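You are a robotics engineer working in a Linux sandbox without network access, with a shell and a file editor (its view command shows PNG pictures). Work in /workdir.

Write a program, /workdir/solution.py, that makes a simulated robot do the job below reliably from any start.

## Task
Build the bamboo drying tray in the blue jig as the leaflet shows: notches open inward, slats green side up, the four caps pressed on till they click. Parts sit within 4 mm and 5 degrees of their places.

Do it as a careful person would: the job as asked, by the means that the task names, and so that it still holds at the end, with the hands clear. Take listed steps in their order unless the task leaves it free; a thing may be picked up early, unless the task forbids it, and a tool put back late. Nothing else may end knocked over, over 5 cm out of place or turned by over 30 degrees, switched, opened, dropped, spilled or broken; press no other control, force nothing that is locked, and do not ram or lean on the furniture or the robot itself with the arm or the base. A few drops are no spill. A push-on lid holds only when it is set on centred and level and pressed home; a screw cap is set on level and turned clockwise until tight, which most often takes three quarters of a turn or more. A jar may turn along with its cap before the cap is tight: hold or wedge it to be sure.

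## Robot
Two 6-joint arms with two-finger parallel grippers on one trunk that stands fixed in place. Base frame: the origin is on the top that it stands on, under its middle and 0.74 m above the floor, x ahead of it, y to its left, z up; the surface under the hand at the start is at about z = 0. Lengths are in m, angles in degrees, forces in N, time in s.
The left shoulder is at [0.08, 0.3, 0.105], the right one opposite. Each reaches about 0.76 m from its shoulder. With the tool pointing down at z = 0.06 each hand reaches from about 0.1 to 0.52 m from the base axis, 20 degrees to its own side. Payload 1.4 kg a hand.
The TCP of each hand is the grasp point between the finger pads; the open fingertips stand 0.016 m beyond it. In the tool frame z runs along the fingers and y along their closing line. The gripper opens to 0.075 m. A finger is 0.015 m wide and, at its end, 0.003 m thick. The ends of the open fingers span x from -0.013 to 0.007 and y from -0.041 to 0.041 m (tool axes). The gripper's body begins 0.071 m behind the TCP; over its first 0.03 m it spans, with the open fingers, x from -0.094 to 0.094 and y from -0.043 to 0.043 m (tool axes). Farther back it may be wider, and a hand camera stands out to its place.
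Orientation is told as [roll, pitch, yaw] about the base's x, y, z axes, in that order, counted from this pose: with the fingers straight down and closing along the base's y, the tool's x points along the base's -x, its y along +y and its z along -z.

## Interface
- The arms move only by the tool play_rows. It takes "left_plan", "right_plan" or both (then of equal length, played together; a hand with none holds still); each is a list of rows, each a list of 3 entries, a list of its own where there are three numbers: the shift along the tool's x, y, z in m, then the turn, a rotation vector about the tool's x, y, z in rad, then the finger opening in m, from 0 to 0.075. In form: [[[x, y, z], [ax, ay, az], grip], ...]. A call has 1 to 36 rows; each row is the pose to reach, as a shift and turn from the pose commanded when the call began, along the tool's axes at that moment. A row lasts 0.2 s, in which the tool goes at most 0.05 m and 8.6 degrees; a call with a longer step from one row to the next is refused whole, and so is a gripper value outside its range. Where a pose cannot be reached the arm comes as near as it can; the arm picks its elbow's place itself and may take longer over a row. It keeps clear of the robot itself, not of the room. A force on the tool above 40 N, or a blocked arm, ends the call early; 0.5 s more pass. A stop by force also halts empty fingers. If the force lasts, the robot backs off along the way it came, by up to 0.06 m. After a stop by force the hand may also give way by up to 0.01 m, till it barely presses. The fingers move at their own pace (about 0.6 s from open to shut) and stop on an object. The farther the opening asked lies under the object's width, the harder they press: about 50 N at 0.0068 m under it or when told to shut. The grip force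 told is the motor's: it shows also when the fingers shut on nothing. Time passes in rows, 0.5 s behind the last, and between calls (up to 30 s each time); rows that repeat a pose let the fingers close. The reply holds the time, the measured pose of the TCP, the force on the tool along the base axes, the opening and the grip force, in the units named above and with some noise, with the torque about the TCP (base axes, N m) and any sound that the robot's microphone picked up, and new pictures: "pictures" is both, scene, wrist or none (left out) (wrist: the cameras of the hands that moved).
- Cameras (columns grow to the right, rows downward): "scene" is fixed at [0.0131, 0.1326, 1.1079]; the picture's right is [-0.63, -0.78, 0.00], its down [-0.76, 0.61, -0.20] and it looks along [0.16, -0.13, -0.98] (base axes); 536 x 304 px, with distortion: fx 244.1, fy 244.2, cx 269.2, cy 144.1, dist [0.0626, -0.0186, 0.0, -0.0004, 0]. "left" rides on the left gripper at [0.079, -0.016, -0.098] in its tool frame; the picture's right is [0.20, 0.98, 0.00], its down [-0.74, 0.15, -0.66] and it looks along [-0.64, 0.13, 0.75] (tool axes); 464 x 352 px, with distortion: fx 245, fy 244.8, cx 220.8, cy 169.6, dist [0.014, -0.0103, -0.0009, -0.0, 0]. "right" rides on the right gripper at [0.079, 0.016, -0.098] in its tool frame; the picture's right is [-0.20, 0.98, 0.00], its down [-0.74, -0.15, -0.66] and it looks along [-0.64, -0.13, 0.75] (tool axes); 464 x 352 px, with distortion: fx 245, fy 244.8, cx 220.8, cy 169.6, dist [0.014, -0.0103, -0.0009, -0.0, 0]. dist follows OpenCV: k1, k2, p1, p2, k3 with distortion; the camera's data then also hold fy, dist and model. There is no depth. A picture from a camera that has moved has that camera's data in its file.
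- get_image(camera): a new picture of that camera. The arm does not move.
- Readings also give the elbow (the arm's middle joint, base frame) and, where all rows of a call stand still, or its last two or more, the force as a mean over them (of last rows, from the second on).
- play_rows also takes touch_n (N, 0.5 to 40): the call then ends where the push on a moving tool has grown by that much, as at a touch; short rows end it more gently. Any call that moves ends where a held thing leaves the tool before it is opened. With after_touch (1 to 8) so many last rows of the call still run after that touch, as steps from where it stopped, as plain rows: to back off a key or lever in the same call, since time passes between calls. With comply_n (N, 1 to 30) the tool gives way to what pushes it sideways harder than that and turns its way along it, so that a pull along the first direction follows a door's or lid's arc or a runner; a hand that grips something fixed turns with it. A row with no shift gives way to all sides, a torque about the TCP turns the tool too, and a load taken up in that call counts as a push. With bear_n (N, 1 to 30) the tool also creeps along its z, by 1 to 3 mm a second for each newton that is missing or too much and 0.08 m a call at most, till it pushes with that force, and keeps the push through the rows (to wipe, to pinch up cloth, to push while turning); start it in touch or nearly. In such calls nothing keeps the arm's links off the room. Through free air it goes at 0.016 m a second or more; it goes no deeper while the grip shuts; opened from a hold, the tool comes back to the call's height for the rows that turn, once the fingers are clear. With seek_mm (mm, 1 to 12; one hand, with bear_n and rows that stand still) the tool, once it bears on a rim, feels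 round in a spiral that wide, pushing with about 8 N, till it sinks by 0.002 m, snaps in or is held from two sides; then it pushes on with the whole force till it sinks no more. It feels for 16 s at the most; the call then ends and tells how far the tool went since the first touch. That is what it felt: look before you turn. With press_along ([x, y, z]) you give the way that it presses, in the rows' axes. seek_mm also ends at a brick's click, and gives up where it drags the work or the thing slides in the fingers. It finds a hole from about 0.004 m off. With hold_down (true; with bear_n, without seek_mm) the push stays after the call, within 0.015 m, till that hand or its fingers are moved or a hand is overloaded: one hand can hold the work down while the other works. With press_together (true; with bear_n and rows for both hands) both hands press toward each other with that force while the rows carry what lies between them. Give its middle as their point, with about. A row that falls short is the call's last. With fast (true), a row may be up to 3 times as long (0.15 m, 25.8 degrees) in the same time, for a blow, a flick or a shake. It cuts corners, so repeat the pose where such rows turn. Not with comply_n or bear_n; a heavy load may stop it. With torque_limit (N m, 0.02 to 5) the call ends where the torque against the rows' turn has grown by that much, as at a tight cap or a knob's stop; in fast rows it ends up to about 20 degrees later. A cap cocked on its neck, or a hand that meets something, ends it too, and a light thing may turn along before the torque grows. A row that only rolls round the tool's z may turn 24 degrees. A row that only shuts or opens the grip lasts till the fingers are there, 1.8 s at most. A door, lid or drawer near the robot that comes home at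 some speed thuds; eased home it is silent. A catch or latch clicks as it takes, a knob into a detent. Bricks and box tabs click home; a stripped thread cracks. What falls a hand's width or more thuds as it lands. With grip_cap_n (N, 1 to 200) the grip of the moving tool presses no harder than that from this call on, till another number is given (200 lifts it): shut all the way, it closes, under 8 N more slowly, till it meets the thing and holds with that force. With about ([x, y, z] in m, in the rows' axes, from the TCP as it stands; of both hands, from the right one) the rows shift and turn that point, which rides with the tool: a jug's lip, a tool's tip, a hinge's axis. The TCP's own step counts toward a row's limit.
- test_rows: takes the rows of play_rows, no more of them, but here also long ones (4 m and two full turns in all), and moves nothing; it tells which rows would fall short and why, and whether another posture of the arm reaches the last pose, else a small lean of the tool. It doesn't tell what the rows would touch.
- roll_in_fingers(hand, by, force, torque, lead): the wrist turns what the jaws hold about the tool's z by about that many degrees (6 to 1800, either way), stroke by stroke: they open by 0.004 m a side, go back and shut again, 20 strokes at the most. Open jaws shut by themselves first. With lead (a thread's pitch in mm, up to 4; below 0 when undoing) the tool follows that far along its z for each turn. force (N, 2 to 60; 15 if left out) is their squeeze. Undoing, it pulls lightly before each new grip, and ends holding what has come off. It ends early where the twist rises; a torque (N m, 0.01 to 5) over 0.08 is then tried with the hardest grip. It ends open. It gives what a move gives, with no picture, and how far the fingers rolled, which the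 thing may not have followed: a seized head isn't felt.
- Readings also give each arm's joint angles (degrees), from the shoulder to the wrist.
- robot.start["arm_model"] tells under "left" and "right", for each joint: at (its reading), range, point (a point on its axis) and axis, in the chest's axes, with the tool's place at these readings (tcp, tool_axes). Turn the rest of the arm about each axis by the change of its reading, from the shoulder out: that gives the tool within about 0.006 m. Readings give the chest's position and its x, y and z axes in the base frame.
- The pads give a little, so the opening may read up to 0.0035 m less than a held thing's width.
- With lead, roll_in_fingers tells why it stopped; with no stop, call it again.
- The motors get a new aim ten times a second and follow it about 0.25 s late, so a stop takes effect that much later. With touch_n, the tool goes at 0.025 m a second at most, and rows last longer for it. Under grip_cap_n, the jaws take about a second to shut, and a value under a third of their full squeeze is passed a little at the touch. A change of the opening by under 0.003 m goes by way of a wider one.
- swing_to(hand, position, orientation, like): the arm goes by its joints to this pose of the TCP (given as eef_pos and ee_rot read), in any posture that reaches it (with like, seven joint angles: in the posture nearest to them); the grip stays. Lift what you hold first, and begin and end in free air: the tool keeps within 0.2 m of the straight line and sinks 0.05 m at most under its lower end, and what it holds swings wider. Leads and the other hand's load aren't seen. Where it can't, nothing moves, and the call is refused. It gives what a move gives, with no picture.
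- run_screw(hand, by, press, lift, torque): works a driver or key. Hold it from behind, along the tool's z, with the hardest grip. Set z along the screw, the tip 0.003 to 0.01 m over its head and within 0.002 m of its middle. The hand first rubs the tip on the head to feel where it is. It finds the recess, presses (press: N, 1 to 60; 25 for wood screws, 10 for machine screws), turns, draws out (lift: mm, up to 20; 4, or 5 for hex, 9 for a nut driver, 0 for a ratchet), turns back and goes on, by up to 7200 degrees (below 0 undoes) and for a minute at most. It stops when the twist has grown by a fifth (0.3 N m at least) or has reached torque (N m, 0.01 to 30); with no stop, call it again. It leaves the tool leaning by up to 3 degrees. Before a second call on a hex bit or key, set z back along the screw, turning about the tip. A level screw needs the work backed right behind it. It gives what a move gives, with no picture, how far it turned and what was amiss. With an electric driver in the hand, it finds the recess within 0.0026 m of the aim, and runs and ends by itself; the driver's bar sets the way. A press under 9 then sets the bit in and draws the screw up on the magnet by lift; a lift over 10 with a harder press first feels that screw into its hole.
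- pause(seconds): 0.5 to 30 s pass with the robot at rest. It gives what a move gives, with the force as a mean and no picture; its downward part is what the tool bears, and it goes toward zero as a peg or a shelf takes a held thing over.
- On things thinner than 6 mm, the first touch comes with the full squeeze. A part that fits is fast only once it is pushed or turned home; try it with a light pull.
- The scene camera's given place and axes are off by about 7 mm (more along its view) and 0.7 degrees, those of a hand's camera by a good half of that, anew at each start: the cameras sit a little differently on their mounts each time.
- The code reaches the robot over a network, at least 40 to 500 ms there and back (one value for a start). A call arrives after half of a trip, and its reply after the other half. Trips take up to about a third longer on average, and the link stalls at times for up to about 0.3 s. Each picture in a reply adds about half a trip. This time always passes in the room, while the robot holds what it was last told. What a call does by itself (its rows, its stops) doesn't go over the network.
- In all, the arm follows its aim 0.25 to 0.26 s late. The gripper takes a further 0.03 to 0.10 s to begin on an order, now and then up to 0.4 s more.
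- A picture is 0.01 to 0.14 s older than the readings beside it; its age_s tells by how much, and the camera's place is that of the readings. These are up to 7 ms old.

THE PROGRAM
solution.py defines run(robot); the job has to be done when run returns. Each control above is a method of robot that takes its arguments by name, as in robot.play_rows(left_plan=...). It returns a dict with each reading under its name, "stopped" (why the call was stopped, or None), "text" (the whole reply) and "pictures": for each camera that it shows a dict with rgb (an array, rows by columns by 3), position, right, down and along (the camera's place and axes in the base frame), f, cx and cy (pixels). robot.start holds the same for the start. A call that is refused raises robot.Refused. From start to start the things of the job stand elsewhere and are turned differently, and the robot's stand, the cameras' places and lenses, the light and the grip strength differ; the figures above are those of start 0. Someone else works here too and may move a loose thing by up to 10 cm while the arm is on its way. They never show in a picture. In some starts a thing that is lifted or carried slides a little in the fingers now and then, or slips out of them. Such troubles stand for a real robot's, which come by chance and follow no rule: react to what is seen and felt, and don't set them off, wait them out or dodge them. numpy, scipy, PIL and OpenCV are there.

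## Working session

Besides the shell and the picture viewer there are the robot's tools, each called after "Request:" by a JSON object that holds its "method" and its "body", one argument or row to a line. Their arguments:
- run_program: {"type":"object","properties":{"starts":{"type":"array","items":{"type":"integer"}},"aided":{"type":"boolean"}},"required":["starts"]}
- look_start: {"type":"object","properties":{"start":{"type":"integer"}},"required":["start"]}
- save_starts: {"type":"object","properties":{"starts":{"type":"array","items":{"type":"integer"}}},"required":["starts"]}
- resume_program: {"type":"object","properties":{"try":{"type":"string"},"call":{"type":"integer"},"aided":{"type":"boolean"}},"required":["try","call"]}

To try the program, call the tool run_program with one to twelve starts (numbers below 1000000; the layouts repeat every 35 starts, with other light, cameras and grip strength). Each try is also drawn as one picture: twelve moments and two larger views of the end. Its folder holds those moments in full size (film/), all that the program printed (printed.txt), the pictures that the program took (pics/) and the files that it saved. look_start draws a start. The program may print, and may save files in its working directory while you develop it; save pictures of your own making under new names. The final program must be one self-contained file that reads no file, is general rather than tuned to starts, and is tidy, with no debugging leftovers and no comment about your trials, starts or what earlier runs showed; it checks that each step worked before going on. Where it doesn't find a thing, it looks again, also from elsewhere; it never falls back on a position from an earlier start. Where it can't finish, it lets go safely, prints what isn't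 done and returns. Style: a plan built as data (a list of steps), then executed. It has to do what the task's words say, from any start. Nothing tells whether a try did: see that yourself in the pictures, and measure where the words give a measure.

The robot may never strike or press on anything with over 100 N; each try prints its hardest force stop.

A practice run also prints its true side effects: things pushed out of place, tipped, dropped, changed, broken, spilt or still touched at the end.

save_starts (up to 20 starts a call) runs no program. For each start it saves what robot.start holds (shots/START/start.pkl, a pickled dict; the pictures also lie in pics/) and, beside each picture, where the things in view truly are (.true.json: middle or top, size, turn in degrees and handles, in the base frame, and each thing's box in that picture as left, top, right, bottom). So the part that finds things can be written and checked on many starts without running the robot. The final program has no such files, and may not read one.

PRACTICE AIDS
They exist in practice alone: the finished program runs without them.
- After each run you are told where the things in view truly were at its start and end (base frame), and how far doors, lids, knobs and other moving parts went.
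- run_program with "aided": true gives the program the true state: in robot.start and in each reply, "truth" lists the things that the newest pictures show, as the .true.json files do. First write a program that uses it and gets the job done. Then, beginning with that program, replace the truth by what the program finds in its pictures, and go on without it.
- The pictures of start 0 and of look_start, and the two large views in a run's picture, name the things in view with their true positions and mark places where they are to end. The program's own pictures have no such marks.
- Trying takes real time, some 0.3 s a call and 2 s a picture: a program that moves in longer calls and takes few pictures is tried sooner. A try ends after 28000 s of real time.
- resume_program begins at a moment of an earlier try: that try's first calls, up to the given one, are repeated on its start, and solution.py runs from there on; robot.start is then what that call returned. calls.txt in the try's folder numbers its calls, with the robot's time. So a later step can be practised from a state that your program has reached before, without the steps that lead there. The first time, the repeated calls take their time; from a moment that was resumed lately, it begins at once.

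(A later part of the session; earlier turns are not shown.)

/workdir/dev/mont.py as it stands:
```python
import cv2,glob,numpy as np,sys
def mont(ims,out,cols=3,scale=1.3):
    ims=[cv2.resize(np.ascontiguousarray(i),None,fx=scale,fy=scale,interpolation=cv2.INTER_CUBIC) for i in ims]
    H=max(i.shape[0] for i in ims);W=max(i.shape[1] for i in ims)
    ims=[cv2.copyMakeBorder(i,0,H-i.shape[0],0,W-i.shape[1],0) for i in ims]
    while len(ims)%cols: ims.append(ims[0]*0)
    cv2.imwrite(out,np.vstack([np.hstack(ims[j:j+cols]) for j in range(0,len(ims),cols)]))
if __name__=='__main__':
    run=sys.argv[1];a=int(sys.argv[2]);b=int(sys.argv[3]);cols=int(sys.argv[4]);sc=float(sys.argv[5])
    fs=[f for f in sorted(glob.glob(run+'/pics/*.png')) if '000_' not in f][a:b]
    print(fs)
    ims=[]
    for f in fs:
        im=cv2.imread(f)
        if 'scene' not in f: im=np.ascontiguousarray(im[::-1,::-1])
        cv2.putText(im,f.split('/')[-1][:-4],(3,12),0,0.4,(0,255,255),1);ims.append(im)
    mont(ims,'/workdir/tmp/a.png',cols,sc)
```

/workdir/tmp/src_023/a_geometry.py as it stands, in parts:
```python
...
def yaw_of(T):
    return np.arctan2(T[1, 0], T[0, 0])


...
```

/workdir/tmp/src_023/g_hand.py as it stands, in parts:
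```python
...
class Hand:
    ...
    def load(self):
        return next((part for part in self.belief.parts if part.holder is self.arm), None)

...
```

```bash
cd /workdir; cat src/h_eyes.py; cat src/b_shapes.py | sed -n 1,151p
```

```text
# ---------------------------------------------------------------- looking

SEEN = 0.42
# Where the robot is taken to stand till the jig is found.
STAND = flat(-0.3, 0.1, 0)
VIEWS = np.array([flat(0, 0, swing * DEG) @ flat(radius, 0, roll * DEG, z) @ tilted(tilt * DEG)
                  for swing, radius, roll, (tilt, z) in
                  product(range(-96, 97, 8), np.arange(0.18, 0.55, 0.06), range(-105, 106, 35),
                          ((0, 0.11), (15, 0.17), (20, 0.11), (28, 0.22)))])


@dataclass
class Shot:
    hand: Hand
    reply: dict
    picture: Picture
    clear: np.ndarray

    def sharpness(self, points):
        return sharpness(self.picture, self.clear, self.picture.pose, points)[0]


class Eyes:
    """Finds the jig and the parts, and keeps their poses up to date."""

    def __init__(self, robot):
        self.robot, self.belief = robot, Belief(robot.start, STAND)
        self.foreign, self.bare = np.zeros(CELLS, np.float32), np.zeros(CELLS, np.uint8)
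        self.hands = {side: Hand(robot, self.belief, side, self.foreign) for side in SHOULDER}
        self.lenses, self.clear, self.chance = {}, {}, np.random.default_rng(0)
        # Where lost parts may lie, and where parts were looked for in vain: forms with poses.
        self.hints, self.ghosts = [], []
        self.first_sight = past_robot(self.scene(robot.start), self.belief.arms.values())

    def use(self, side):
        for other in self.hands.values():
            if other.side != side:
                other.park()
        return self.hands[side]

    def picture(self, hand):
        pictures = hand.reply.get("pictures") or {}
        if hand.side not in pictures:
            pictures = self.robot.get_image(camera=hand.side)["pictures"]
        return Picture(pictures[hand.side])

    def look(self, hand, part, guesses, enough=SEEN):
        """Corrects the state from the hand's picture if it shows the part near one of these poses.

        Each guess is a pose, its doubt, and by how much better it must fit than the first.
        """
        picture, number, fits = self.picture(hand), self.belief.parts.index(part), []

        def attempt(T, doubt, handicap):
            with self.belief.supposing():
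                part.anchor = T
                part.loosen(doubt)
                self.belief.state.loosen(hand.arm.play, spread([0.3 * DEG * (handicap > 0)] * 6))
                fit = self.belief.fit(hand.arm, picture)
                offset = picture.offset(number, part.form) if part.kind != "cap" else 0
                along, there = np.r_[T[:3, 0], 0, 0, 0] * MM, part.own_pose(fit.mean) @ pose((offset, 0, 0))
                shifted = there, doubt + np.outer(along, along), handicap + 0.02
            fits.append((fit.score(part) - handicap, fit, T, abs(offset) > 2.5 * MM and shifted))
            log("    try", round(fit.score(part), 2), "offset", round(offset / MM), "shows %.2f" % picture.shows(number))
            return fit.score(part)

        for guess in guesses:
            if attempt(*guess) > 0.65 + 2 * guess[2]:
                break
        shifted = max(fits, key=lambda row: row[0])[3]
        if shifted:
            attempt(*shifted)
        _, fit, T, _ = max(fits, key=lambda row: row[0])
        log("   look %.2f" % fit.overall, [round(float(row[1].score(part)), 2) for row in fits], "took", [row[1] for row in fits].index(fit), fit.scores.get(part, (0, 0))[1])
        if max(fit.overall, fit.score(part) - 0.12) < SEEN or fit.score(part) < enough:
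            return False
        part.anchor = T
        self.belief.accept(fit)
        return True

    def spot(self, hand, part, size):
        """Whether the picture shows a part that lies free about where it is thought to."""
        return self.look(hand, part, [(part.pose, part.form.doubt_at(part.pose, each), handicap)
                                      for each, handicap in ((size, 0), (size, 0.04), (9 * MM, 0.1))])

    def has_shifted(self, hand, part):
        """Whether a small part looks otherwise in the fingers than it did when it was taken."""
        picture = self.picture(hand)
        picture.pose = hand.arm.camera(self.belief.state.mean)[0]
        middle = picture.pixels(picture.local(apply(part.pose, [0.65 * part.form.height * UP])))[0]
        return picture.moved_since(part.as_taken, middle)

    def tell_ends(self, hand, part):
        """Turns a part round in the belief, if its two ends differ and the picture fits that better."""
        if len(part.form.likes) == 1:
            picture, scores = self.picture(hand), []
            for T in (part.pose, part.pose @ HALF_TURN):
                with self.belief.supposing():
                    part.put(T, part.form.doubt_at(T, 2 * MM))
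                    scores.append(self.belief.fit(hand.arm, picture).score(part))
            log("   ends", np.round(scores, 2))
            if scores[1] > scores[0] + 0.04:
                part.put(T, part.form.doubt_at(T, 2 * MM))

    def calibrate(self):
        """Learns from the fingers how each camera sits, and draws the arms back."""
        for side, hand in self.hands.items():
            if side not in self.clear:
                self.belief.accept(self.belief.fit(hand.arm, self.picture(hand), fingers=True))
                hand.grip = 0.0
                inward = hand.aim + [-np.sign(SHOULDER[side][1]) * 8 * DEG, -4 * DEG, 0, 0, 0, 0]
                hand.go([inward, PARKED, PARKED, PARKED], picture=True)
                hand.parked = True
                picture = self.lenses[side] = self.picture(hand)
                picture.pose = hand.arm.camera(self.belief.state.mean)[0]
                self.clear[side] = past_fingers(picture, hand.arm.bodies(hand.tool))

    def scene(self, reply):
        picture = Picture(reply["pictures"]["scene"])
        picture.pose = self.belief.arms["right"].base_pose() @ picture.pose
        return picture

    def scene_chart(self):
        """The table as the scene camera shows it; what the parked arms hide is filled in from its first picture."""
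        for hand in self.hands.values():
            hand.park()
        picture, chart = self.scene(self.robot.get_image(camera="scene")), Chart()
        chart.add(picture, past_robot(picture, self.belief.arms.values()))
        chart.add(self.scene(self.robot.start), self.first_sight)
        return chart

    def hand_chart(self):
        self.foreign[:] = self.scene_chart().foreign()
        return self.chart(self.tour(self.table_points((0, 0), 0.4), 8, 0.2))

    def chart(self, shots, level=0.0):
        chart = Chart(level)
        for shot in shots:
            with self.belief.recalling(shot.hand.arm, shot.reply):
                shot.picture.pose = shot.hand.arm.camera(self.belief.state.mean)[0]
            chart.add(shot.picture, shot.clear)
        return chart

    def viewpoints(self, points, sides=SHOULDER):
        """All safe poses to look from, with their cameras' places and how sharply each shows these points."""
        room, views, cameras, sharp = Room(self.belief), [], [], []
        for side in sides:
            hand = self.hands[side]
            tools = hand.arm.base_pose() @ pose(SHOULDER[side] * [1, 1, 0]) @ VIEWS
            tools = tools[(hand.arm.joints(tools)[1] > 2 * DEG) & (room.gap(tools, BODY_POINTS) > 0.03)
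                          & (risk(self.foreign, tools) == 0)]
            camera = tools @ inverse(hand.tool) @ hand.arm.camera(self.belief.state.mean)[0]
            views += [(side, T) for T in tools]
            cameras.append(camera[:, :3, 3])
            sharp += [sharpness(self.lenses[side], self.clear[side], some, points)[0].astype(np.float32)
                      for some in np.array_split(camera, 30)]
        return views, np.vstack(cameras), np.vstack(sharp)

    def best_views(self, views, worth, count):
        """The worthiest views, unlike each other."""
        tools = np.array([T for _, T in views])
        for _ in range(count):
            side, T = views[worth.argmax()]
            worth = worth * (1 - 0.8 * np.exp(-(((tools - T)[:, :3] * [1, 1, 1, 10]) ** 2).sum((1, 2))))
            yield side, T

    def shoot(self, side, T):
        hand = self.use(side)
        here = hand.arm.tool_at(hand.aim)
        if hand.grip > 0 and hand.aloft(here)[2, 3] > here[2, 3] + 5 * MM:
            hand.glide(hand.aloft(here))
        hand.grip = 0.0
        hand.travel(T, picture=True)
        picture = self.picture(hand)
        picture.pose = hand.arm.camera(self.belief.state.mean)[0]
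        clear = self.clear[side] & past_robot(picture, self.belief.arms.values(), hand.arm)
        return Shot(hand, hand.reply, picture, clear)

    def learn(self, shot, part=None, enough=0.55):
        """Corrects the state from a shot, if that fits well enough."""
        with self.belief.recalling(shot.hand.arm, shot.reply):
            fit = self.belief.fit(shot.hand.arm, shot.picture)
            if fit.score(part) > enough:
                self.belief.accept(fit)
        return fit

    def find_jig(self, charting):
        """Sets the frame on the jig, roughly from a chart that is made thus, and then exactly from each hand."""
        for arm in self.belief.arms.values():
            arm.anchor = STAND
        places, feet = charting().find(UPRIGHT["jig"]), [hand.foot for hand in self.hands.values()]
        found = [T for T in places
                 if all(np.linalg.norm(T[:3, 3] - foot) < 0.76 and T[0, 3] > foot[0] for foot in feet)]
        if not found:
            raise Trouble("the jig is not to be seen")
        # The jig looks the same both ways round; take the way that faces ahead.
        frame = found[0] if found[0][0, 0] > 0 else found[0] @ HALF_TURN
        for arm in self.belief.arms.values():
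            arm.anchor = inverse(frame) @ arm.anchor
        self.foreign[:] = self.scene_chart().foreign()
        shots = []
        for side in self.hands:
            views, _, sharp = self.viewpoints(UPRIGHT["jig"].shape.samples[::40, :3], [side])
            tries = (self.shoot(*view) for view in self.best_views(views, np.minimum(sharp, 0.5).sum(1), 7))
            good = list(islice((shot for shot in tries if self.learn(shot).overall > 0.55), 3))
            if len(good) < 2:
                raise Trouble(f"the {side} camera does not find the jig")
            shots += good
        return shots

    def in_play(self, points):
        """Whether a part could lie at these points."""
        reach = np.min([np.linalg.norm(points - hand.foot, axis=-1) for hand in self.hands.values()], 0)
        ahead = points[..., 0] > self.hands["left"].foot[0] - 0.1
        return (reach < 0.76) & ahead & (np.abs(points[..., 1]) < 0.47) & (self.foreign[cells_of(points)] == 0)

    def table_points(self, centre, radius):
        points = GRID[::12, ::12].reshape(-1, 3)
        return points[self.in_play(points) & (np.linalg.norm(points[:, :2] - centre, axis=1) < radius)]

    def tour(self, points, count, enough, shots=()):
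        """Takes so many more shots, chosen to show all these points sharply, and each from several sides."""
        views, _, sharp = self.viewpoints(points)
        sharp = np.clip(sharp - 0.2, 0, enough) * self.chance.uniform(0.85, 1, (len(views), 1)).astype(np.float32)
        seen, tools, chosen = np.zeros(len(points), np.float32), np.array([T for _, T in views]), []
        for shot in shots:
            seen = np.maximum(seen, np.clip(shot.sharpness(points) - 0.2, 0, enough))
        fresh = np.ones(len(views))
        for _ in range(count):
            best = ((np.maximum(sharp - seen, 0) + 0.03 * sharp).sum(1) * fresh).argmax()
            chosen.append(views[best])
            seen = np.maximum(seen, sharp[best])
            fresh *= 1 - 0.8 * np.exp(-(((tools - tools[best])[:, :3] * [1, 1, 1, 8]) ** 2).sum((1, 2)))

        def order(view):
            hand = self.hands[view[0]]
            return hand.parked, hand.side, hand.arm.joints(view[1])[0][0]

        shots = list(shots)
        for view in sorted(chosen, key=order):
            shots.append(self.shoot(*view))
            self.learn(shots[-1])
        return shots

    def survey(self, centre=(0, 0), radius=1.0, shots=(), untouched=False):
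        """Looks over the table round a point and finds the parts that are missing; untouched ones lie upright on it."""
        count, enough = round(4 + 12 * radius), 0.3 if radius > 0.3 else 0.6
        shots = self.tour(self.table_points(centre, radius), count, enough, shots)
        charts = [self.chart(shots, level) for level in ([0] if untouched else [0, 0.022, 0.044])]
        for kinds in (("slat", "rail", "batten", "strip"), ("cap",)):
            forms = [form for kind in kinds if self.belief.missing(kind) for form in FORMS[kind]
                     if not (untouched and form.tipped)]
            guesses = [guess for form, chart in product(forms, charts)
                       for guess in self.guesses(form, chart, centre, radius)]
            self.identify(guesses + [hint for hint in self.hints if hint[0] in forms], shots)
        for shot in shots:
            self.learn(shot, enough=0.5)
        self.bare[:] = np.where(charts[0].sharp > 0.2, charts[0].bare(), self.bare)
        return charts[0]

    def guesses(self, form, chart, centre, radius):
        """The poses, on the table or on what stands there, in which a chart may show a part of this form."""
        room = Room(self.belief)
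        places = [T for T in chart.find(form, self.belief.parts, centre, radius) if self.in_play(T[:3, 3])]
        places = places[:len(self.belief.missing(form.kind)) + 4]
        places += [T for T in (room.resting(form, T) for T in places) if T[2, 3] > MM]
        return [(form, T @ way) for T in places if abs(T[2, 3] + form.height - CHART_HEIGHT - chart.level) < 0.014
                for way in ([np.eye(4), HALF_TURN] if len(form.likes) == 1 else [np.eye(4)])]

    def identify(self, guesses, shots):
        """Tries these forms and poses against the pictures, and keeps what fits best."""
        trials = []
        for form, T in guesses:
            rating, T = self.trial(self.belief.missing(form.kind)[0], form, T, shots)
            in_vain = sum(0.08 * (ghost.kind == form.kind) + 0.04 * (ghost is form)
                          for ghost, there in self.ghosts if np.linalg.norm((T - there)[:3, 3]) < 0.01)
            trials.append((rating - in_vain - 0.03 * form.tipped - 0.03 * (T[2, 3] > MM), form, T))
        for rating, form, T in sorted(trials, key=lambda trial: -trial[0]):
            core = form.underside(-4 * MM, -4 * MM) * [0.8, 1, 1] + (min(form.height, 0.016) - 3 * MM) * UP
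            log("  trial", form.kind, FORMS[form.kind].index(form), round(rating, 2), T[:3, 3].round(3), round(yaw_of(T) / DEG), len(self.belief.missing(form.kind)))
            missing = self.belief.missing(form.kind)
            if rating > SEEN and missing and Room(self.belief, feet=()).clearance(T[None], core)[0] > 0:
                missing[0].put(T, form.doubt_at(T, 3 * MM), form=form)
                log("  FOUND")

    def trial(self, part, form, T, shots):
        """How well the part, put about here, fits the pictures that show the place best; and where it then lies."""
        points, ratings = apply(T, form.underside()), [(0, 4)]
        with self.belief.supposing():
            part.put(T, form.doubt_at(T, 6 * MM), form=form)
            for shot in sorted(shots, key=lambda shot: -np.sqrt(shot.sharpness(points)).sum())[:3]:
                score, count = self.learn(shot, part, SEEN).scores.get(part, (0, 0))
                if count:
                    share = shot.picture.shows(self.belief.parts.index(part))
                    ratings.append((score * min(share / 0.7, 1) + 0.2 * (share - 1), count))
                if count > 40 and max(ratings)[0] < 0.1:
                    break
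                part.loosen(form.lying(1.5 * MM))
            T = part.pose
        rating, count = np.array(ratings).T
        return np.average(rating, weights=count), T

    def search(self):
        """Looks for the parts that were lost from sight, in ever wider circles round where they may be."""
        while self.hints:
            form, T = self.hints[0]
            sought = self.belief.missing(form.kind)
            for radius in (0.17, 0.3, 1.0):
                if self.belief.missing(form.kind) and len(self.table_points(T[:2, 3], radius)):
                    self.survey(T[:2, 3], radius)
            self.hints = [hint for hint in self.hints if hint[0].kind != form.kind]
            for part in sought:
                if part.kind == "cap" and part in self.belief.parts:
                    self.scrutinise(part)

    def scrutinise(self, part):
        """Looks at a small part from close by and from several sides, to tell on which face it lies."""
        T = part.pose
        shots = self.tour(apply(T, part.form.corners()), 4, 1.5)
        guesses = [(form, T @ flat(0, 0, yaw * DEG)) for form in FORMS[part.kind]
                   for yaw in range(0, 360, 360 if form.round else 45)]
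        part.forget()
        self.identify(guesses, shots)

    def side_views(self, hand, part):
        """Poses from which this hand's camera sees the part from its side, where a raised end shows."""
        points = apply(part.pose, part.form.ends + part.form.height * UP)
        views, cameras, sharp = self.viewpoints(np.vstack([points, points.mean(0) + 0.02 * UP]), [hand.side])
        rays = points[None] - cameras[:, None]
        oblique = np.abs(rays @ part.pose[:3, 1]) / np.linalg.norm(rays, axis=2)
        way = np.linalg.norm((np.array([T for _, T in views]) - hand.tool)[:, :3] * [1, 1, 1, 4], axis=(1, 2))
        worth = (sharp.min(1) + 0.05 * sharp.mean(1)) * (0.1 + np.minimum(oblique, 0.55).min(1)) / (4 + way)
        return self.best_views(views, worth, 2)


# ---------------------------------------------------------------- shapes

TABLE, BLUE, BROWN, WOOD, GREEN, PITH, HOLE, HAND = range(8)
# Colours as (log brightness, red against green, yellow against blue).
PAINT = np.array([[0, 0, 0], [0.2, -0.41, -0.58], [-0.08, 0.14, 0.17], [0.47, -0.02, 0.18], [0.39, -0.21, 0.36],
                  [0.5, -0.01, 0.12], [-0.9, 0.08, 0.25], [-0.55, -0.16, -0.25]]) + [4.55, 0.22, 0.34]
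COLOUR_SPREAD, GLARE = np.array([0.3, 0.045, 0.08]), np.array([0.2, -0.08, -0.14])
PIN_X, PIN_Y, PITCH = 0.072, 0.132, 0.027
JIG_TOP, BATTEN_TOP, NOTCH_FLOOR, PIN_TOP = 0.012, 0.014, 0.010, 0.055
SIZE = {"jig": (0.204, 0.31, 0.012), "batten": (0.18, 0.024, 0.014), "rail": (0.29, 0.022, 0.018),
        "strip": (0.29, 0.022, 0.009), "slat": (0.156, 0.013, 0.010), "cap": (0.018, 0.018, 0.019)}
COUNT = {"jig": 1, "batten": 2, "rail": 2, "slat": 9, "strip": 2, "cap": 4}
# The ways a part can lie, upright first: its roll and pitch, the paint on top, and in how many turns it looks alike.
LIES = {"jig": [(0, 0, BLUE, 2)],
        "batten": [(0, 0, BROWN, 2), (90, 0, BROWN, 1)],
        "rail": [(0, 0, WOOD, 1), (90, 0, WOOD, 1), (-90, 0, WOOD, 1), (180, 0, WOOD, 1)],
        "slat": [(0, 0, GREEN, 2), (90, 0, WOOD, 1), (180, 0, WOOD, 2)],
        "strip": [(0, 0, BROWN, 2), (90, 0, BROWN, 2)],
        "cap": [(0, 0, WOOD, 18), (0, 90, WOOD, 1), (180, 0, WOOD, 18)]}


class Solid:
    """The convex hull of some points, in one colour."""

    def __init__(self, points, paint):
        points = np.asarray(points, float)
        hull = ConvexHull(points)
        _, first, face = np.unique(hull.equations.round(6), axis=0, return_index=True, return_inverse=True)
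        face = face.ravel()
        self.paint, self.corners, self.planes = paint, points[hull.vertices], hull.equations[first]
        self.bounds = np.vstack([self.planes, np.c_[np.eye(3), -points.max(0)], np.c_[-np.eye(3), points.min(0)]])
        self.edges = [(*points[np.delete(hull.simplices[i], k)], *self.planes[[face[i], face[j]], :3])
                      for (i, k), j in np.ndenumerate(hull.neighbors) if j > i and face[i] != face[j]]


class Shape:
    """Solids, with samples along their edges: point, step to the next, and the normals of both faces."""

    def __init__(self, solids):
        self.solids, rows = solids, []
        for a, b, n1, n2 in (edge for solid in solids for edge in solid.edges):
            length = np.linalg.norm(b - a)
            count = int(max(length / (1.5 * MM), length > 0.4 * MM))
            rows += [np.r_[a + (b - a) * (i + 0.5) / count, (b - a) / count, n1, n2] for i in range(count)]
        self.samples = np.array(rows)
        low, high = solids[0].corners.min(0) + [MM, MM, 0], solids[0].corners.max(0) - [MM, MM, 0]
        self.inside = np.random.default_rng(0).uniform([*low[:2], high[2]], high, (400, 3))


def box(x, y, z, paint, chamfer=0.0):
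    x, y = sorted(x), sorted(y)
    levels = (z[0], 0), (z[1] - chamfer, 0), (z[1], chamfer)
    return Solid([(u, v, h) for h, cut in levels for u in (x[0] + cut, x[1] - cut) for v in y], paint)


def bar(half_length, half_width, bottom, top, paint):
    return box((-half_length, half_length), (-half_width, half_width), (bottom, top), paint)


def tapered(levels, paint):
    """Levels: half length, half width and height."""
    return Solid([(u * x, v * y, z) for x, y, z in levels for u in (-1, 1) for v in (-1, 1)], paint)


def lathe(x, profile, paint):
    angles = np.arange(20) * np.pi / 10
    return Solid([(x + r * np.cos(a), r * np.sin(a), z) for r, z in profile for a in angles], paint)


def part_solids():
    """Each part about the middle of its underside, lying along x; a rail's notches open toward +y."""
    def holes(top):
        return [lathe(x, [(0.0039, -2e-5), (0.0039, top + 2e-5)], HOLE) for x in (-PIN_Y, PIN_Y)]

    teeth = [box((max((k - 5) * PITCH + 0.0071, -0.123), min((k - 4) * PITCH - 0.0071, 0.123)), (-0.007, 0.011),
                 (0.0102, 0.0183), WOOD, chamfer=0.0018) for k in range(10)]
    wall = box((-0.123, 0.123), (-0.011, -0.007), (0.0102, 0.0183), WOOD)
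    pins = [lathe(x, [(0.003, BATTEN_TOP), (0.003, 0.052), (0.0022, PIN_TOP)], WOOD) for x in (-PIN_X, PIN_X)]
    pockets = []
    for s, y in product((-1, 1), (-PIN_Y, PIN_Y)):
        pockets.append(box((s * 0.0921, s * 0.0997), (y - 0.0204, y + 0.0204), (JIG_TOP, 0.0182), BLUE))
        pockets += [box((s * 0.0605, s * 0.0921), (y + t * 0.0128, y + t * 0.0204), (JIG_TOP, 0.0182), BLUE)
                    for t in (-1, 1)]
    return {"jig": [bar(0.1017, 0.1548, 0, JIG_TOP, BLUE)] + pockets,
            "batten": [bar(0.0897, 0.0118, 0, BATTEN_TOP, BROWN)] + pins,
            "rail": [bar(0.1449, 0.011, 0, 0.0102, WOOD), wall] + teeth + holes(0.0102),
            "strip": [bar(0.1448, 0.0109, 0, 0.0092, BROWN)] + holes(0.0092),
            "slat": [tapered([(0.0781, 0.0062, 0), (0.0781, 0.0065, 0.0088)], PITH),
                     tapered([(0.0781, 0.0065, 0.0088), (0.0765, 0.003, 0.0099)], GREEN)],
            "cap": [lathe(0, [(0.0089, 0), (0.0089, 0.015), (0.0083, 0.017), (0.007, 0.0187)], WOOD),
                    lathe(0, [(0.0033, -2e-5), (0.0033, MM)], HOLE)]}


def block(size):
    """The corners of a block that stands on the origin."""
    return np.array(list(product((-0.5, 0.5), (-0.5, 0.5), (0, 1)))) * size


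class Form:
    """A kind of part lying on one of its faces, about the middle of that face and along x."""

    def __init__(self, kind, solids, roll, pitch, paint, likes):
        axes = turn(np.array([roll, pitch, 0]) * DEG)
        corners = block(SIZE[kind]) @ axes.T
        self.kind, self.paint, self.tipped, self.round = kind, paint, bool(roll or pitch), likes > 2
        self.size = self.length, self.width, self.height = np.ptp(corners, axis=0)
        self.upright = pose(self.size * [-0.5, -0.5, 0] - corners.min(0), axes)
        self.shape = Shape([Solid(apply(self.upright, solid.corners), solid.paint) for solid in solids])
        self.likes = np.array([flat(0, 0, 2 * np.pi * k / likes) for k in range(likes)])
        self.ends = np.array([[-0.5, 0, 0], [0.5, 0, 0]]) * self.length * (not self.round)

    def corners(self, extra=0.0):
        return block(self.size + [2 * extra, 2 * extra, 0])

    def underside(self, more_length=0.0, more_width=0.0):
        halves = self.length / 2 + more_length, self.width / 2 + more_width
        return np.array(list(product(*(np.linspace(-a, a, int(a / 0.006) + 2) for a in halves), [0])))

    def lying(self, size):
        """The doubt about such a part that lies flat, its ends uncertain by about this much."""
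        yaw = size / min(self.length, 0.12) * (not self.round)
        return spread(size, size, 0.05 * MM, 0.02 * DEG, 0.02 * DEG, yaw)

    def doubt_at(self, T, size):
        """The doubt about a part that was found here: off the table it may lie askew."""
        along = T[:3, 0]
        askew = block_diag(spread(0, 0, size / 2), (size / 0.05) ** 2 * np.outer(along, along)
                           + spread(size, size, 0) / max(self.length, 0.05) ** 2)
        return self.lying(size) + askew * (T[2, 3] > MM)


# A finger's sections in the tool frame: z, its span in x, its inner and outer face from the jaw.
FINGER = np.array([[14.9, -5.7, 6.5, -0.3, 2.4], [-12, -29.4, 7, 0.6, 6.9],
                   [-53.2, -66.9, 5.1, 3.4, 25.8], [-63, -80, 5.1, 3.4, 24.5]]) * MM


def finger_shape(sign, has_plate):
    solids = [Solid([(x, sign * y, s[0]) for s in FINGER[k:k + 2] for x in s[1:3] for y in s[3:]], HAND)
              for k in range(3)]
    if has_plate:
        return Shape(solids + [box((-0.02, 0.005), (-sign * 0.0342, sign * 0.0255), (-0.085, -0.0623), HAND)])
    return Shape(solids + [box((-0.09, 0), (sign * 0.002, sign * 0.0255), (-0.085, -0.0625), HAND)])


FORMS = {kind: [Form(kind, solids, *way) for way in LIES[kind]] for kind, solids in part_solids().items()}
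UPRIGHT = {kind: forms[0] for kind, forms in FORMS.items()}
FINGERS = {"left": (finger_shape(1, True), finger_shape(-1, False)),
           "right": (finger_shape(1, False), finger_shape(-1, True))}
PALM = Shape([box((-0.07, 0.002), (-0.042, 0.042), (-0.15, -0.069), HAND)])
```

```bash
cd /workdir; ls runs/023_start127; grep -n "drag" runs/023_start127/log.txt | cut -c1-170 | head -50; cat dev/m7.py
```

```text
calls.txt
ckpt_00_call0_t0.0.pkl
ckpt_01_call34_t185.1.pkl
ckpt_02_call51_t281.6.pkl
ckpt_03_call70_t369.9.pkl
ckpt_04_call74_t399.9.pkl
ckpt_05_call89_t469.9.pkl
ckpt_06_call107_t547.2.pkl
ckpt_07_call111_t570.1.pkl
ckpt_08_call126_t637.1.pkl
ckpt_09_call141_t700.6.pkl
ckpt_10_call157_t768.1.pkl
ckpt_11_call171_t830.1.pkl
ckpt_12_call186_t895.9.pkl
ckpt_13_call261_t1285.1.pkl
ckpt_14_call299_t1451.7.pkl
ckpt_15_call367_t1792.7.pkl
ckpt_16_call542_t2886.8.pkl
ckpt_17_call546_t2909.9.pkl
ckpt_18_call562_t2990.4.pkl
ckpt_19_call579_t3060.8.pkl
ckpt_20_call583_t3082.4.pkl
ckpt_21_call635_t3303.5.pkl
ckpt_22_call635_t3303.5.pkl
ckpt_23_call650_t3363.7.pkl
core_used.py
film
film.png
log.pkl
log.txt
log0095.pkl
log0199.pkl
log0301.pkl
log0402.pkl
log0508.pkl
log0621.pkl
pics
printed.txt
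solution.py
1042: 367   1793  2286| fit the slat at x = +0.000, y = +0.108 of the jig: drag left cost 3.0 form 0 tilt 10 at 0.042 opening 0.000 from [0.109 0.058 0.   ]
1050: 370   1807  2300|   drag [ 2.  -0.9  0.9 -0.5 -0.7 -0.2]
1051: 371   1812  2304|   drag [-1.2 -2.  -8.  -0.1 -0.7  0.4]
1098: 379   1859  2367| fit the slat at x = +0.000, y = +0.108 of the jig: drag left cost 3.1 form 0 tilt 10 at 0.042 opening 0.000 from [0.11  0.057 0.   ]
1108: 384   1903  2405|   drag [ 2.9 -0.6  1.6 -0.4 -1.2  0.3]
1109: 385   1907  2409|   drag [-3.3 -1.7 -8.3  0.2 -0.1  0.2]
1162: 393   1952  2470| fit the slat at x = +0.000, y = +0.108 of the jig: drag left cost 3.1 form 0 tilt 10 at 0.042 opening 0.000 from [0.11  0.058 0.   ]
1172: 398   1997  2511|   drag [ 2.1 -0.9  1.1 -0.5 -1.   0.1]
1173: 399   2002  2515|   drag [-1.3 -3.6 -7.9 -0.  -0.6  0.2]
1222: 407   2047  2579| fit the slat at x = +0.000, y = +0.108 of the jig: drag left cost 3.1 form 0 tilt 10 at 0.042 opening 0.000 from [0.11  0.058 0.   ]
1230: 412   2090  2618|   drag [ 1.2 -0.5  1.2 -0.4 -0.9  0.1]
1231: 413   2094  2622|   drag [-2.  -3.5 -8.6 -0.2 -0.7  0.3]
1272: 421   2140  2686| fit the slat at x = +0.000, y = +0.108 of the jig: drag left cost 3.1 form 0 tilt 10 at 0.042 opening 0.000 from [0.109 0.057 0.   ]
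1278: 426   2180  2723|   drag [ 1.7 -1.2  1.1 -0.5 -0.8 -0.1]
1279: 427   2184  2728|   drag [-1.5 -2.4 -7.9 -0.1 -0.4  0.2]
1312: 435   2230  2782| fit the slat at x = +0.000, y = +0.108 of the jig: drag left cost 3.1 form 0 tilt 10 at 0.042 opening 0.000 from [0.11  0.057 0.   ]
1320: 440   2267  2815|   drag [ 2.4 -1.4  1.2 -0.7 -0.9 -0.1]
1321: 441   2272  2819|   drag [-2.9 -2.5 -8.5 -0.1 -0.2  0.2]
1370: 449   2323  2884| fit the slat at x = +0.000, y = +0.108 of the jig: drag left cost 3.1 form 0 tilt 10 at 0.042 opening 0.000 from [0.11  0.057 0.   ]
1376: 454   2366  2923|   drag [ 1.6 -1.3  1.4 -0.6 -0.8  0.2]
1377: 455   2370  2928|   drag [-0.8 -3.  -7.8 -0.3 -0.5 -0.3]
1427: 463   2417  2994| fit the slat at x = +0.000, y = +0.108 of the jig: drag left cost 3.1 form 0 tilt 10 at 0.042 opening 0.000 from [0.11  0.057 0.   ]
1435: 468   2461  3035|   drag [ 1.3 -0.5  1.1 -0.4 -1.  -0.1]
1436: 469   2465  3040|   drag [-4.6 -2.5 -8.5  0.2  0.4  0.1]
1488: 477   2516  3115| fit the slat at x = +0.000, y = +0.108 of the jig: drag left cost 3.1 form 0 tilt 10 at 0.042 opening 0.000 from [0.11  0.057 0.   ]
1494: 482   2561  3163|   drag [ 1.7 -1.5  1.2 -0.6 -0.9  0. ]
1495: 483   2566  3167|   drag [-2.8 -1.7 -8.4 -0.  -0.2  0.1]
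1546: 491   2611  3232| fit the slat at x = +0.000, y = +0.108 of the jig: drag left cost 3.1 form 0 tilt 10 at 0.042 opening 0.000 from [0.111 0.057 0.   ]
1552: 496   2653  3272|   drag [ 1.6 -1.8  1.7 -0.6 -0.8  0. ]
1553: 497   2657  3277|   drag [-5.7 -2.4 -8.2  0.   0.6  0.1]
"""least start cost per part on the true layouts, for a given core file"""
import sys,pickle,importlib.util,os
os.environ['OPENBLAS_NUM_THREADS']='1'
sp=importlib.util.spec_from_file_location('core',sys.argv[1]);C=importlib.util.module_from_spec(sp);sys.modules['core']=C;sp.loader.exec_module(C)
import numpy as np
res={}
for i in range(35):
    W,tb,bare,fo=pickle.load(open(f'/workdir/tmp/lay{i}.pkl','rb'));st=pickle.load(open(f'../shots/{i}/start.pkl','rb'));B=C.Belief(st,W)
    for k,T in tb:
        if B.missing(k): B.missing(k)[0].put(T,C.UPRIGHT[k].lying(0))
    for n,p in enumerate(B.parts[1:]):
        b=(C.inverse(W)@p.pose)[:2,3]
        if np.hypot(b[0]-.06,abs(b[1])-.3)>0.40: res[i,n,p.kind,tuple(b.round(2).tolist())]=C.Planner(B,fo,bare.astype(np.uint8),p).starts[0].min()
pickle.dump(res,open(sys.argv[2],'wb'))
```

```bash
cd /workdir; for r in runs/023_*; do echo "$r $(grep -c 'While trying' $r/log.txt) $(grep 'While trying' $r/log.txt | sed 's/.*While trying to //; s/ of the jig:.*//' | sort | uniq -c | sort -rn | head -1)"; done; cat runs/023_*/log.txt | grep 'While trying' | sed 's/.*: //' | sort | uniq -c | sort -rn | head -20
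```

```text
runs/023_start111 9       5 fit the cap at x = +0.072, y = +0.132
runs/023_start113 2       1 fit the strip at x = +0.072, y = +0.000
runs/023_start115 6       3 fit the slat at x = +0.000, y = +0.054
runs/023_start117 4       2 fit the slat at x = +0.000, y = +0.108
runs/023_start118 1       1 fit the slat at x = +0.000, y = +0.108
runs/023_start120 3       2 fit the slat at x = +0.000, y = +0.108
runs/023_start121 3       1 fit the slat at x = +0.000, y = -0.108
runs/023_start123 1       1 fit the rail at x = -0.072, y = +0.000
runs/023_start124 5       2 fit the slat at x = +0.000, y = -0.054
runs/023_start125 3       2 fit the rail at x = +0.072, y = +0.000
runs/023_start127 20       8 fit the slat at x = +0.000, y = +0.027
runs/023_start130 1       1 fit the slat at x = +0.000, y = +0.108
     13 the slat did not come between the fingers
     12 the slat lies otherwise than it did
      7 the slat does not sit in the fingers as it was taken
      5 the slat is not where it was
      5 the force on the tool passed its limit at 40 N (the readings are from after the stop); the commanded pose is now the measured one
      3 something is in the way of the slat
      2 the strip is not seen in its place
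      1 the slat is not seen in its place
      1 the slat has to be looked for where it was laid down
      1 the rail lies otherwise than it did
      1 the rail is not where it was
      1 the rail has slipped out of the fingers
      1 the held thing left the tool; the commanded pose is now the measured one
      1 the cap lies otherwise than it did
      1 the batten lies otherwise than it did
      1 the batten does not sit in the fingers as it was taken
      1 something is in the way of the cap
      1 held back by something
```

```bash
cd /workdir; awk '$1>=186 && $1<=300' runs/023_start127/log.txt | grep -E "fit the|While|at grasp|width|FOUND|laid" | grep -v FOUND | sed 's/fit the slat at x = +0.000, //; s/of the jig//' | cut -c1-150 | head -70
```

```text
 186    896  1188| STEP 12 y = +0.027 
 186    896  1191| y = +0.027 : fit left cost 5.4 form 0 tilt 36 at 0.010 opening 0.043 from [ 0.277  0.325 -0.   ]
 187    905  1200| PRINT While trying to y = +0.027 : the slat lies otherwise than it did
 187    905  1202| y = +0.027 : fit left cost 5.5 form 0 tilt 36 at 0.027 opening 0.043 from [ 0.281  0.325 -0.   ]
 188    912  1209| PRINT While trying to y = +0.027 : the slat lies otherwise than it did
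 188    912  1211| y = +0.027 : fit left cost 6.8 form 0 tilt 36 at 0.027 opening 0.043 from [ 0.294  0.325 -0.   ]
 190    924  1223| PRINT While trying to y = +0.027 : the slat lies otherwise than it did
 190    924  1225| y = +0.027 : lay left cost 7.4 form 0 tilt 42 at -0.015 opening 0.043 from [ 0.267  0.152 -0.   ]
 191    934  1235| PRINT While trying to y = +0.027 : the slat is not where it was
 199    981  1297| y = +0.027 : lay left cost 8.5 form 0 tilt 47 at 0.045 opening 0.073 from [ 0.373  0.303 -0.   ]
 204   1024  1334|   at grasp [-0.6  0.3 -1.   0.1  0.3  0.1]
 205   1026  1336|   width 0.0001
 207   1031  1339| PRINT While trying to y = +0.027 : the slat did not come between the fingers
 214   1059  1375| y = +0.027 : lay left cost 6.0 form 0 tilt 47 at 0.073 opening 0.026 from [ 0.392  0.316 -0.   ]
 216   1080  1392| PRINT While trying to y = +0.027 : the slat lies otherwise than it did
 216   1080  1393| y = +0.027 : lay left cost 9.3 form 0 tilt 47 at 0.062 opening 0.055 from [0.401 0.313 0.   ]
 219   1098  1412|   at grasp [-0.3 -0.5  1.8  0.  -0.3 -0. ]
 220   1100  1414|   width 0.0003
 222   1104  1419| PRINT While trying to y = +0.027 : the slat did not come between the fingers
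 229   1136  1457| y = +0.027 : lay left cost 7.6 form 0 tilt 47 at 0.073 opening 0.026 from [0.406 0.335 0.   ]
 232   1159  1477|   at grasp [ 1.5  0.5  5.5  0.1 -0.5  0. ]
 233   1161  1479|   at grasp again [ 1.8  0.  -0.1  0.1 -0.7  0. ]
 234   1163  1481|   width 0.012
 238   1183  1508|   laid [[1.8, -0.0, 0.7], [1.5, -0.2, 0.2]]
 240   1188  1515| PRINT While trying to y = +0.027 : the slat has to be looked for where it was laid down
 247   1222  1557| y = +0.027 : fit left cost 0.0 form 0 tilt 20 at 0.026 opening 0.026 from [0.184 0.316 0.   ]
 250   1244  1576|   at grasp [ 0.6 -0.5  1.3  0.1 -0.2 -0.1]
 251   1246  1579|   width 0.0119
 261   1285  1640| STEP 13 y = +0.054 
 261   1285  1641| y = +0.054 : lay left cost 24.3 form 0 tilt 47 at 0.073 opening 0.017 from [ 0.282  0.321 -0.   ]
 263   1296  1652| PRINT While trying to y = +0.054 : the slat lies otherwise than it did
 263   1296  1653| y = +0.054 : lay left cost 25.5 form 0 tilt 47 at 0.064 opening 0.015 from [ 0.284  0.317 -0.   ]
 264   1302  1660| PRINT While trying to y = +0.054 : the slat lies otherwise than it did
 264   1302  1662| y = +0.054 : lay left cost 30.3 form 0 tilt 51 at 0.012 opening 0.017 from [ 0.297  0.331 -0.   ]
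 267   1319  1680|   at grasp [ 1.3 -0.9  7.5 -0.1 -1.1 -0.3]
 268   1322  1683|   at grasp again [ 1.8 -1.1 -0.5 -0.2 -1.1 -0.3]
 269   1324  1686|   width 0.0118
 270   1327  1692| PRINT While trying to y = +0.054 : the slat does not sit in the fingers as it was taken
 273   1342  1715|   laid [[4.3, 2.4, -0.4], [4.5, 1.3, 18.0]]
 273   1342  1715| PRINT While trying to y = +0.054 : something is in the way of the slat
 277   1360  1741|   laid [[1.8, -1.0, -0.9], [3.0, -1.4, 16.1]]
 277   1360  1741| PRINT While trying to y = +0.054 : something is in the way of the slat
 280   1375  1763|   laid [[2.4, -2.3, -0.5], [3.6, -2.4, 15.1]]
 280   1375  1763| PRINT While trying to y = +0.054 : something is in the way of the slat
 284   1392  1789|   laid [[8.0, -2.8, 1.3], [8.6, -2.3, 13.5]]
 286   1397  1796| y = +0.054 : fit left cost 0.0 form 0 tilt 20 at 0.026 opening 0.026 from [-0.007  0.227  0.   ]
 289   1413  1813|   at grasp [-0.   0.2  1.4  0.  -0.3  0.3]
 290   1415  1815|   width 0.0117
 299   1452  1874| STEP 14 y = +0.081 
 299   1452  1876| y = +0.081 : fit left cost 6.1 form 0 tilt 36 at 0.009 opening 0.073 from [ 0.297  0.332 -0.   ]
```

```bash
cd /workdir/dev; cat > q1.py <<'EOF'
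import sys,pickle
import numpy as np, core as C
np.set_printoptions(precision=3,suppress=True)
for i in map(int,sys.argv[1:]):
    W,tb,bare,fo=pickle.load(open(f'/workdir/tmp/lay{i}.pkl','rb'))
    print(i,'base',W[:3,3],round(C.yaw_of(W)/C.DEG))
    for k,T in tb:
        if k in('slat',): print('  ',k,T[:2,3],round(C.yaw_of(T)/C.DEG))
EOF
python3 q1.py 22; cd ..; awk '$1>=186 && $1<=233' runs/023_start127/log.txt | grep -E "try |look|trial slat" | cut -c1-110 | head -70; cat dev/at.py | head -40
```

```text
22 base [-0.33   0.012  0.   ] 0
   slat [-0.125  0.216] 59
   slat [0.096 0.319] 67
   slat [-0.005  0.305] 89
   slat [0.035 0.278] 91
   slat [0.111 0.065] -90
   slat [0.377 0.311] -58
   slat [0.164 0.311] 85
   slat [0.282 0.327] 110
   slat [0.268 0.158] -87
 186    896  1188|     try 0.87 offset 0 shows 0.99
 186    896  1188|    look 0.79 [0.87] took 0 491
 187    905  1200|     try 0.28 offset 100 shows 0.01
 187    905  1200|     try 0.49 offset 0 shows 0.59
 187    905  1200|     try 0.81 offset -7 shows 0.96
 187    905  1200|     try 0.88 offset 1 shows 0.95
 187    905  1200|    look 0.79 [0.28, 0.49, 0.81, 0.88] took 3 324
 188    912  1209|     try 0.22 offset 100 shows 0.01
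 188    912  1209|     try 0.23 offset 100 shows 0.01
 188    912  1209|     try 0.92 offset 0 shows 0.96
 188    912  1209|    look 0.49 [0.22, 0.23, 0.92] took 2 287
 189    919  1218|     try 0.92 offset 0 shows 0.99
 189    919  1218|    look 0.49 [0.92] took 0 297
 190    924  1223|     try 0.25 offset 100 shows 0.01
 190    924  1223|     try 0.26 offset 100 shows 0.01
 190    924  1223|     try 0.88 offset 0 shows 0.93
 190    924  1223|    look 0.47 [0.25, 0.26, 0.88] took 2 256
 191    934  1234|     try 0.07 offset 100 shows 0.01
 191    934  1234|     try 0.06 offset 100 shows 0.01
 191    934  1235|     try 0.06 offset 100 shows 0.01
 191    934  1235|     try 0.04 offset 21 shows 0.07
 191    934  1235|    look 0.08 [0.07, 0.06, 0.06, 0.04] took 0 254
 199    981  1295|   trial slat 0 0.87 [ 0.278  0.319 -0.   ] 110 1
 199    981  1295|   trial slat 0 0.87 [ 0.278  0.319 -0.   ] 110 0
 199    981  1295|   trial slat 0 0.53 [ 0.043 -0.063  0.045] 173 0
 199    981  1295|   trial slat 0 0.52 [0.263 0.19  0.   ] 93 0
 199    981  1295|   trial slat 0 0.46 [0.265 0.151 0.   ] 94 0
 199    981  1295|   trial slat 1 0.23 [ 0.376  0.304 -0.   ] -58 0
 199    981  1295|   trial slat 1 0.18 [ 0.371  0.312 -0.   ] -58 0
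 199    981  1295|   trial slat 1 0.06 [0.272 0.312 0.   ] 111 0
 199    981  1295|   trial slat 2 0.01 [0.27  0.316 0.   ] 111 0
 199    981  1295|   trial slat 1 0.01 [ 0.139  0.033 -0.   ] 92 0
 199    981  1295|   trial slat 0 0.0 [0.168 0.044 0.   ] 93 0
 199    981  1295|   trial slat 2 -0.02 [0.067 0.075 0.039] 90 0
 199    981  1295|   trial slat 2 -0.03 [0.142 0.032 0.   ] 99 0
 199    981  1295|   trial slat 0 -0.04 [0.294 0.326 0.009] 93 0
 199    981  1295|   trial slat 1 -0.04 [0.06  0.076 0.039] -81 0
 199    981  1295|   trial slat 1 -0.04 [0.06  0.076 0.039] 99 0
 199    981  1295|   trial slat 1 -0.04 [ 0.046 -0.048  0.046] -9 0
 199    981  1295|   trial slat 0 -0.06 [0.109 0.062 0.012] 92 0
 199    981  1295|   trial slat 1 -0.07 [0.144 0.03  0.   ] -84 0
 199    981  1295|   trial slat 1 -0.07 [ 0.098 -0.088  0.041] 180 0
 199    981  1295|   trial slat 1 -0.07 [0.366 0.308 0.007] -60 0
 199    981  1295|   trial slat 2 -0.09 [ 0.108 -0.094  0.036] 9 0
 199    981  1295|   trial slat 1 -0.12 [ 0.098 -0.088  0.041] 0 0
 199    981  1295|   trial slat 2 -0.13 [ 0.046 -0.048  0.046] 171 0
 199    981  1295|   trial slat 1 -0.14 [0.272 0.312 0.   ] -69 0
 199    981  1295|   trial slat 0 -0.15 [ 0.084 -0.056  0.045] 111 0
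 199    981  1295|   trial slat 1 -0.18 [0.324 0.298 0.008] 123 0
 199    981  1295|   trial slat 2 -0.18 [0.382 0.312 0.   ] 123 0
 199    981  1295|   trial slat 2 -0.18 [0.36  0.304 0.   ] 123 0
 199    981  1295|   trial slat 1 -0.19 [ 0.353  0.301 -0.   ] 122 0
 199    981  1295|   trial slat 1 -0.21 [ 0.046 -0.048  0.046] 171 0
 199    981  1295|   trial slat 1 -0.22 [0.38  0.312 0.   ] 123 0
 199    981  1295|   trial slat 1 -0.23 [0.36  0.306 0.006] 123 0
 199    981  1295|   trial slat 1 -0.25 [0.324 0.298 0.008] -57 0
 202   1015  1325|     try 0.21 offset 100 shows 0.01
 202   1015  1325|     try 0.76 offset -2 shows 0.97
 202   1015  1325|    look 0.80 [0.21, 0.76] took 1 381
 203   1020  1330|     try 0.7 offset -1 shows 0.97
 203   1020  1330|    look 0.73 [0.7] took 0 297
 214   1059  1374|   trial slat 0 0.79 [0.392 0.317 0.   ] 150 1
 214   1059  1374|   trial slat 1 0.64 [0.276 0.32  0.008] -68 0
 214   1059  1374|   trial slat 1 0.2 [0.26  0.319 0.004] 112 0
 214   1059  1374|   trial slat 0 0.07 [0.146 0.098 0.   ] 93 0
 214   1059  1374|   trial slat 0 -0.07 [0.282 0.278 0.009] 72 0
 214   1059  1374|   trial slat 1 -0.07 [0.08  0.428 0.   ] 27 0
 214   1059  1374|   trial slat 2 -0.08 [0.082 0.428 0.   ] 27 0
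 214   1059  1374|   trial slat 0 -0.08 [0.38  0.306 0.   ] 122 0
 214   1059  1374|   trial slat 1 -0.08 [0.08  0.428 0.   ] -153 0
"""at(run,N): the job as it stood at the look after call N (replayed from the last checkpoint with the run's own core)"""
import sys,glob,pickle,importlib.util,os
os.environ['OPENBLAS_NUM_THREADS']='1'
import numpy as np
class End(BaseException): pass
class Refused(Exception): pass
def calls(run):
    l=open(f'/workdir/runs/{run}/log.txt').readline();n=int(l.split()[0]) if 'resumed' in l else 0
    for fn in sorted(glob.glob(f'/workdir/runs/{run}/log*.pkl')):
        f=open(fn,'rb')
        while True:
            try: name,k,r=pickle.load(f)
            except EOFError: break
            if r is not None: yield n,name,k,r;n+=1
class R:
    Refused=Refused
    def __init__(s,run,n0,stop):
        s.it=calls(run);s.n=n0;s.stop=stop
        for n,_,_,r in s.it:
            if n==0 or not hasattr(s,'start'): s.start=r
            if n>=n0: break
    def __getattr__(s,name):
        if name.startswith('_') or name=='start': raise AttributeError(name)
        def f(**k):
            if s.n>=s.stop: raise End
            s.n,nm,k0,r=next(s.it)
            assert nm==name,(s.n,nm,name)
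            return r
        return f
def core_of(run):
    sp=importlib.util.spec_from_file_location('core',f'/workdir/runs/{run}/core_used.py');C=importlib.util.module_from_spec(sp);sys.modules['core']=C;sp.loader.exec_module(C);return C
def at(run,N,C=None,method='look',verbose=False):
    C=C or core_of(run);C.log=(lambda *a,quiet=False:quiet or print(*a)) if verbose else lambda *a,**k:None
    cks=[(int(os.path.basename(f).split('_')[2][4:]),f) for f in glob.glob(f'/workdir/runs/{run}/ckpt_*')]
    n0,fn=max([c for c in cks if c[0]<N or c[0]==0],default=(0,None));r=R(run,n0,N+(method!='look')*999)
    class U(pickle.Unpickler):
        def persistent_load(s,i): return r if i=='R' else C.FORMS[i[0]][i[1]]
    got=[];cls=C.Eyes if hasattr(C.Eyes,method) else C.Job;orig=getattr(cls,method)
    def look(self,*a,**k):
        if r.n>=N: got.append((a,k));raise End
```

```bash
cd /workdir; python3 dev/pics.py 023_start127 4 1 0 0 464 352 187 188 189 190 191 200 202 203 204 205 215 216; cat dev/pics.py
```

```text
"""pics.py RUN cols scale x0 y0 x1 y1 call... : wrist pictures (upright) of these calls (a-b ranges allowed)"""
import sys,numpy as np,cv2
from mont import mont
from at import calls
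run=sys.argv[1];cols=int(sys.argv[2]);sc=float(sys.argv[3]);x0,y0,x1,y1=map(int,sys.argv[4:8]);want=set();ims=[]
for a in sys.argv[8:]:
    a=a.split('-');want|=set(range(int(a[0]),int(a[-1])+1))
for n,name,k,r in calls(run):
    if n>max(want): break
    if n in want:
        for c,p in (r.get('pictures') or {}).items():
            im=np.asarray(p['rgb'])[:,:,::-1]
            if c!='scene': im=im[::-1,::-1][y0:y1,x0:x1]
            im=cv2.resize(np.ascontiguousarray(im),None,fx=sc,fy=sc,interpolation=cv2.INTER_CUBIC)
            cv2.putText(im,f'{n} {c}',(3,14),0,0.5,(0,255,255),1);ims.append(im)
mont(ims,'/workdir/tmp/a.png',cols,1)
```

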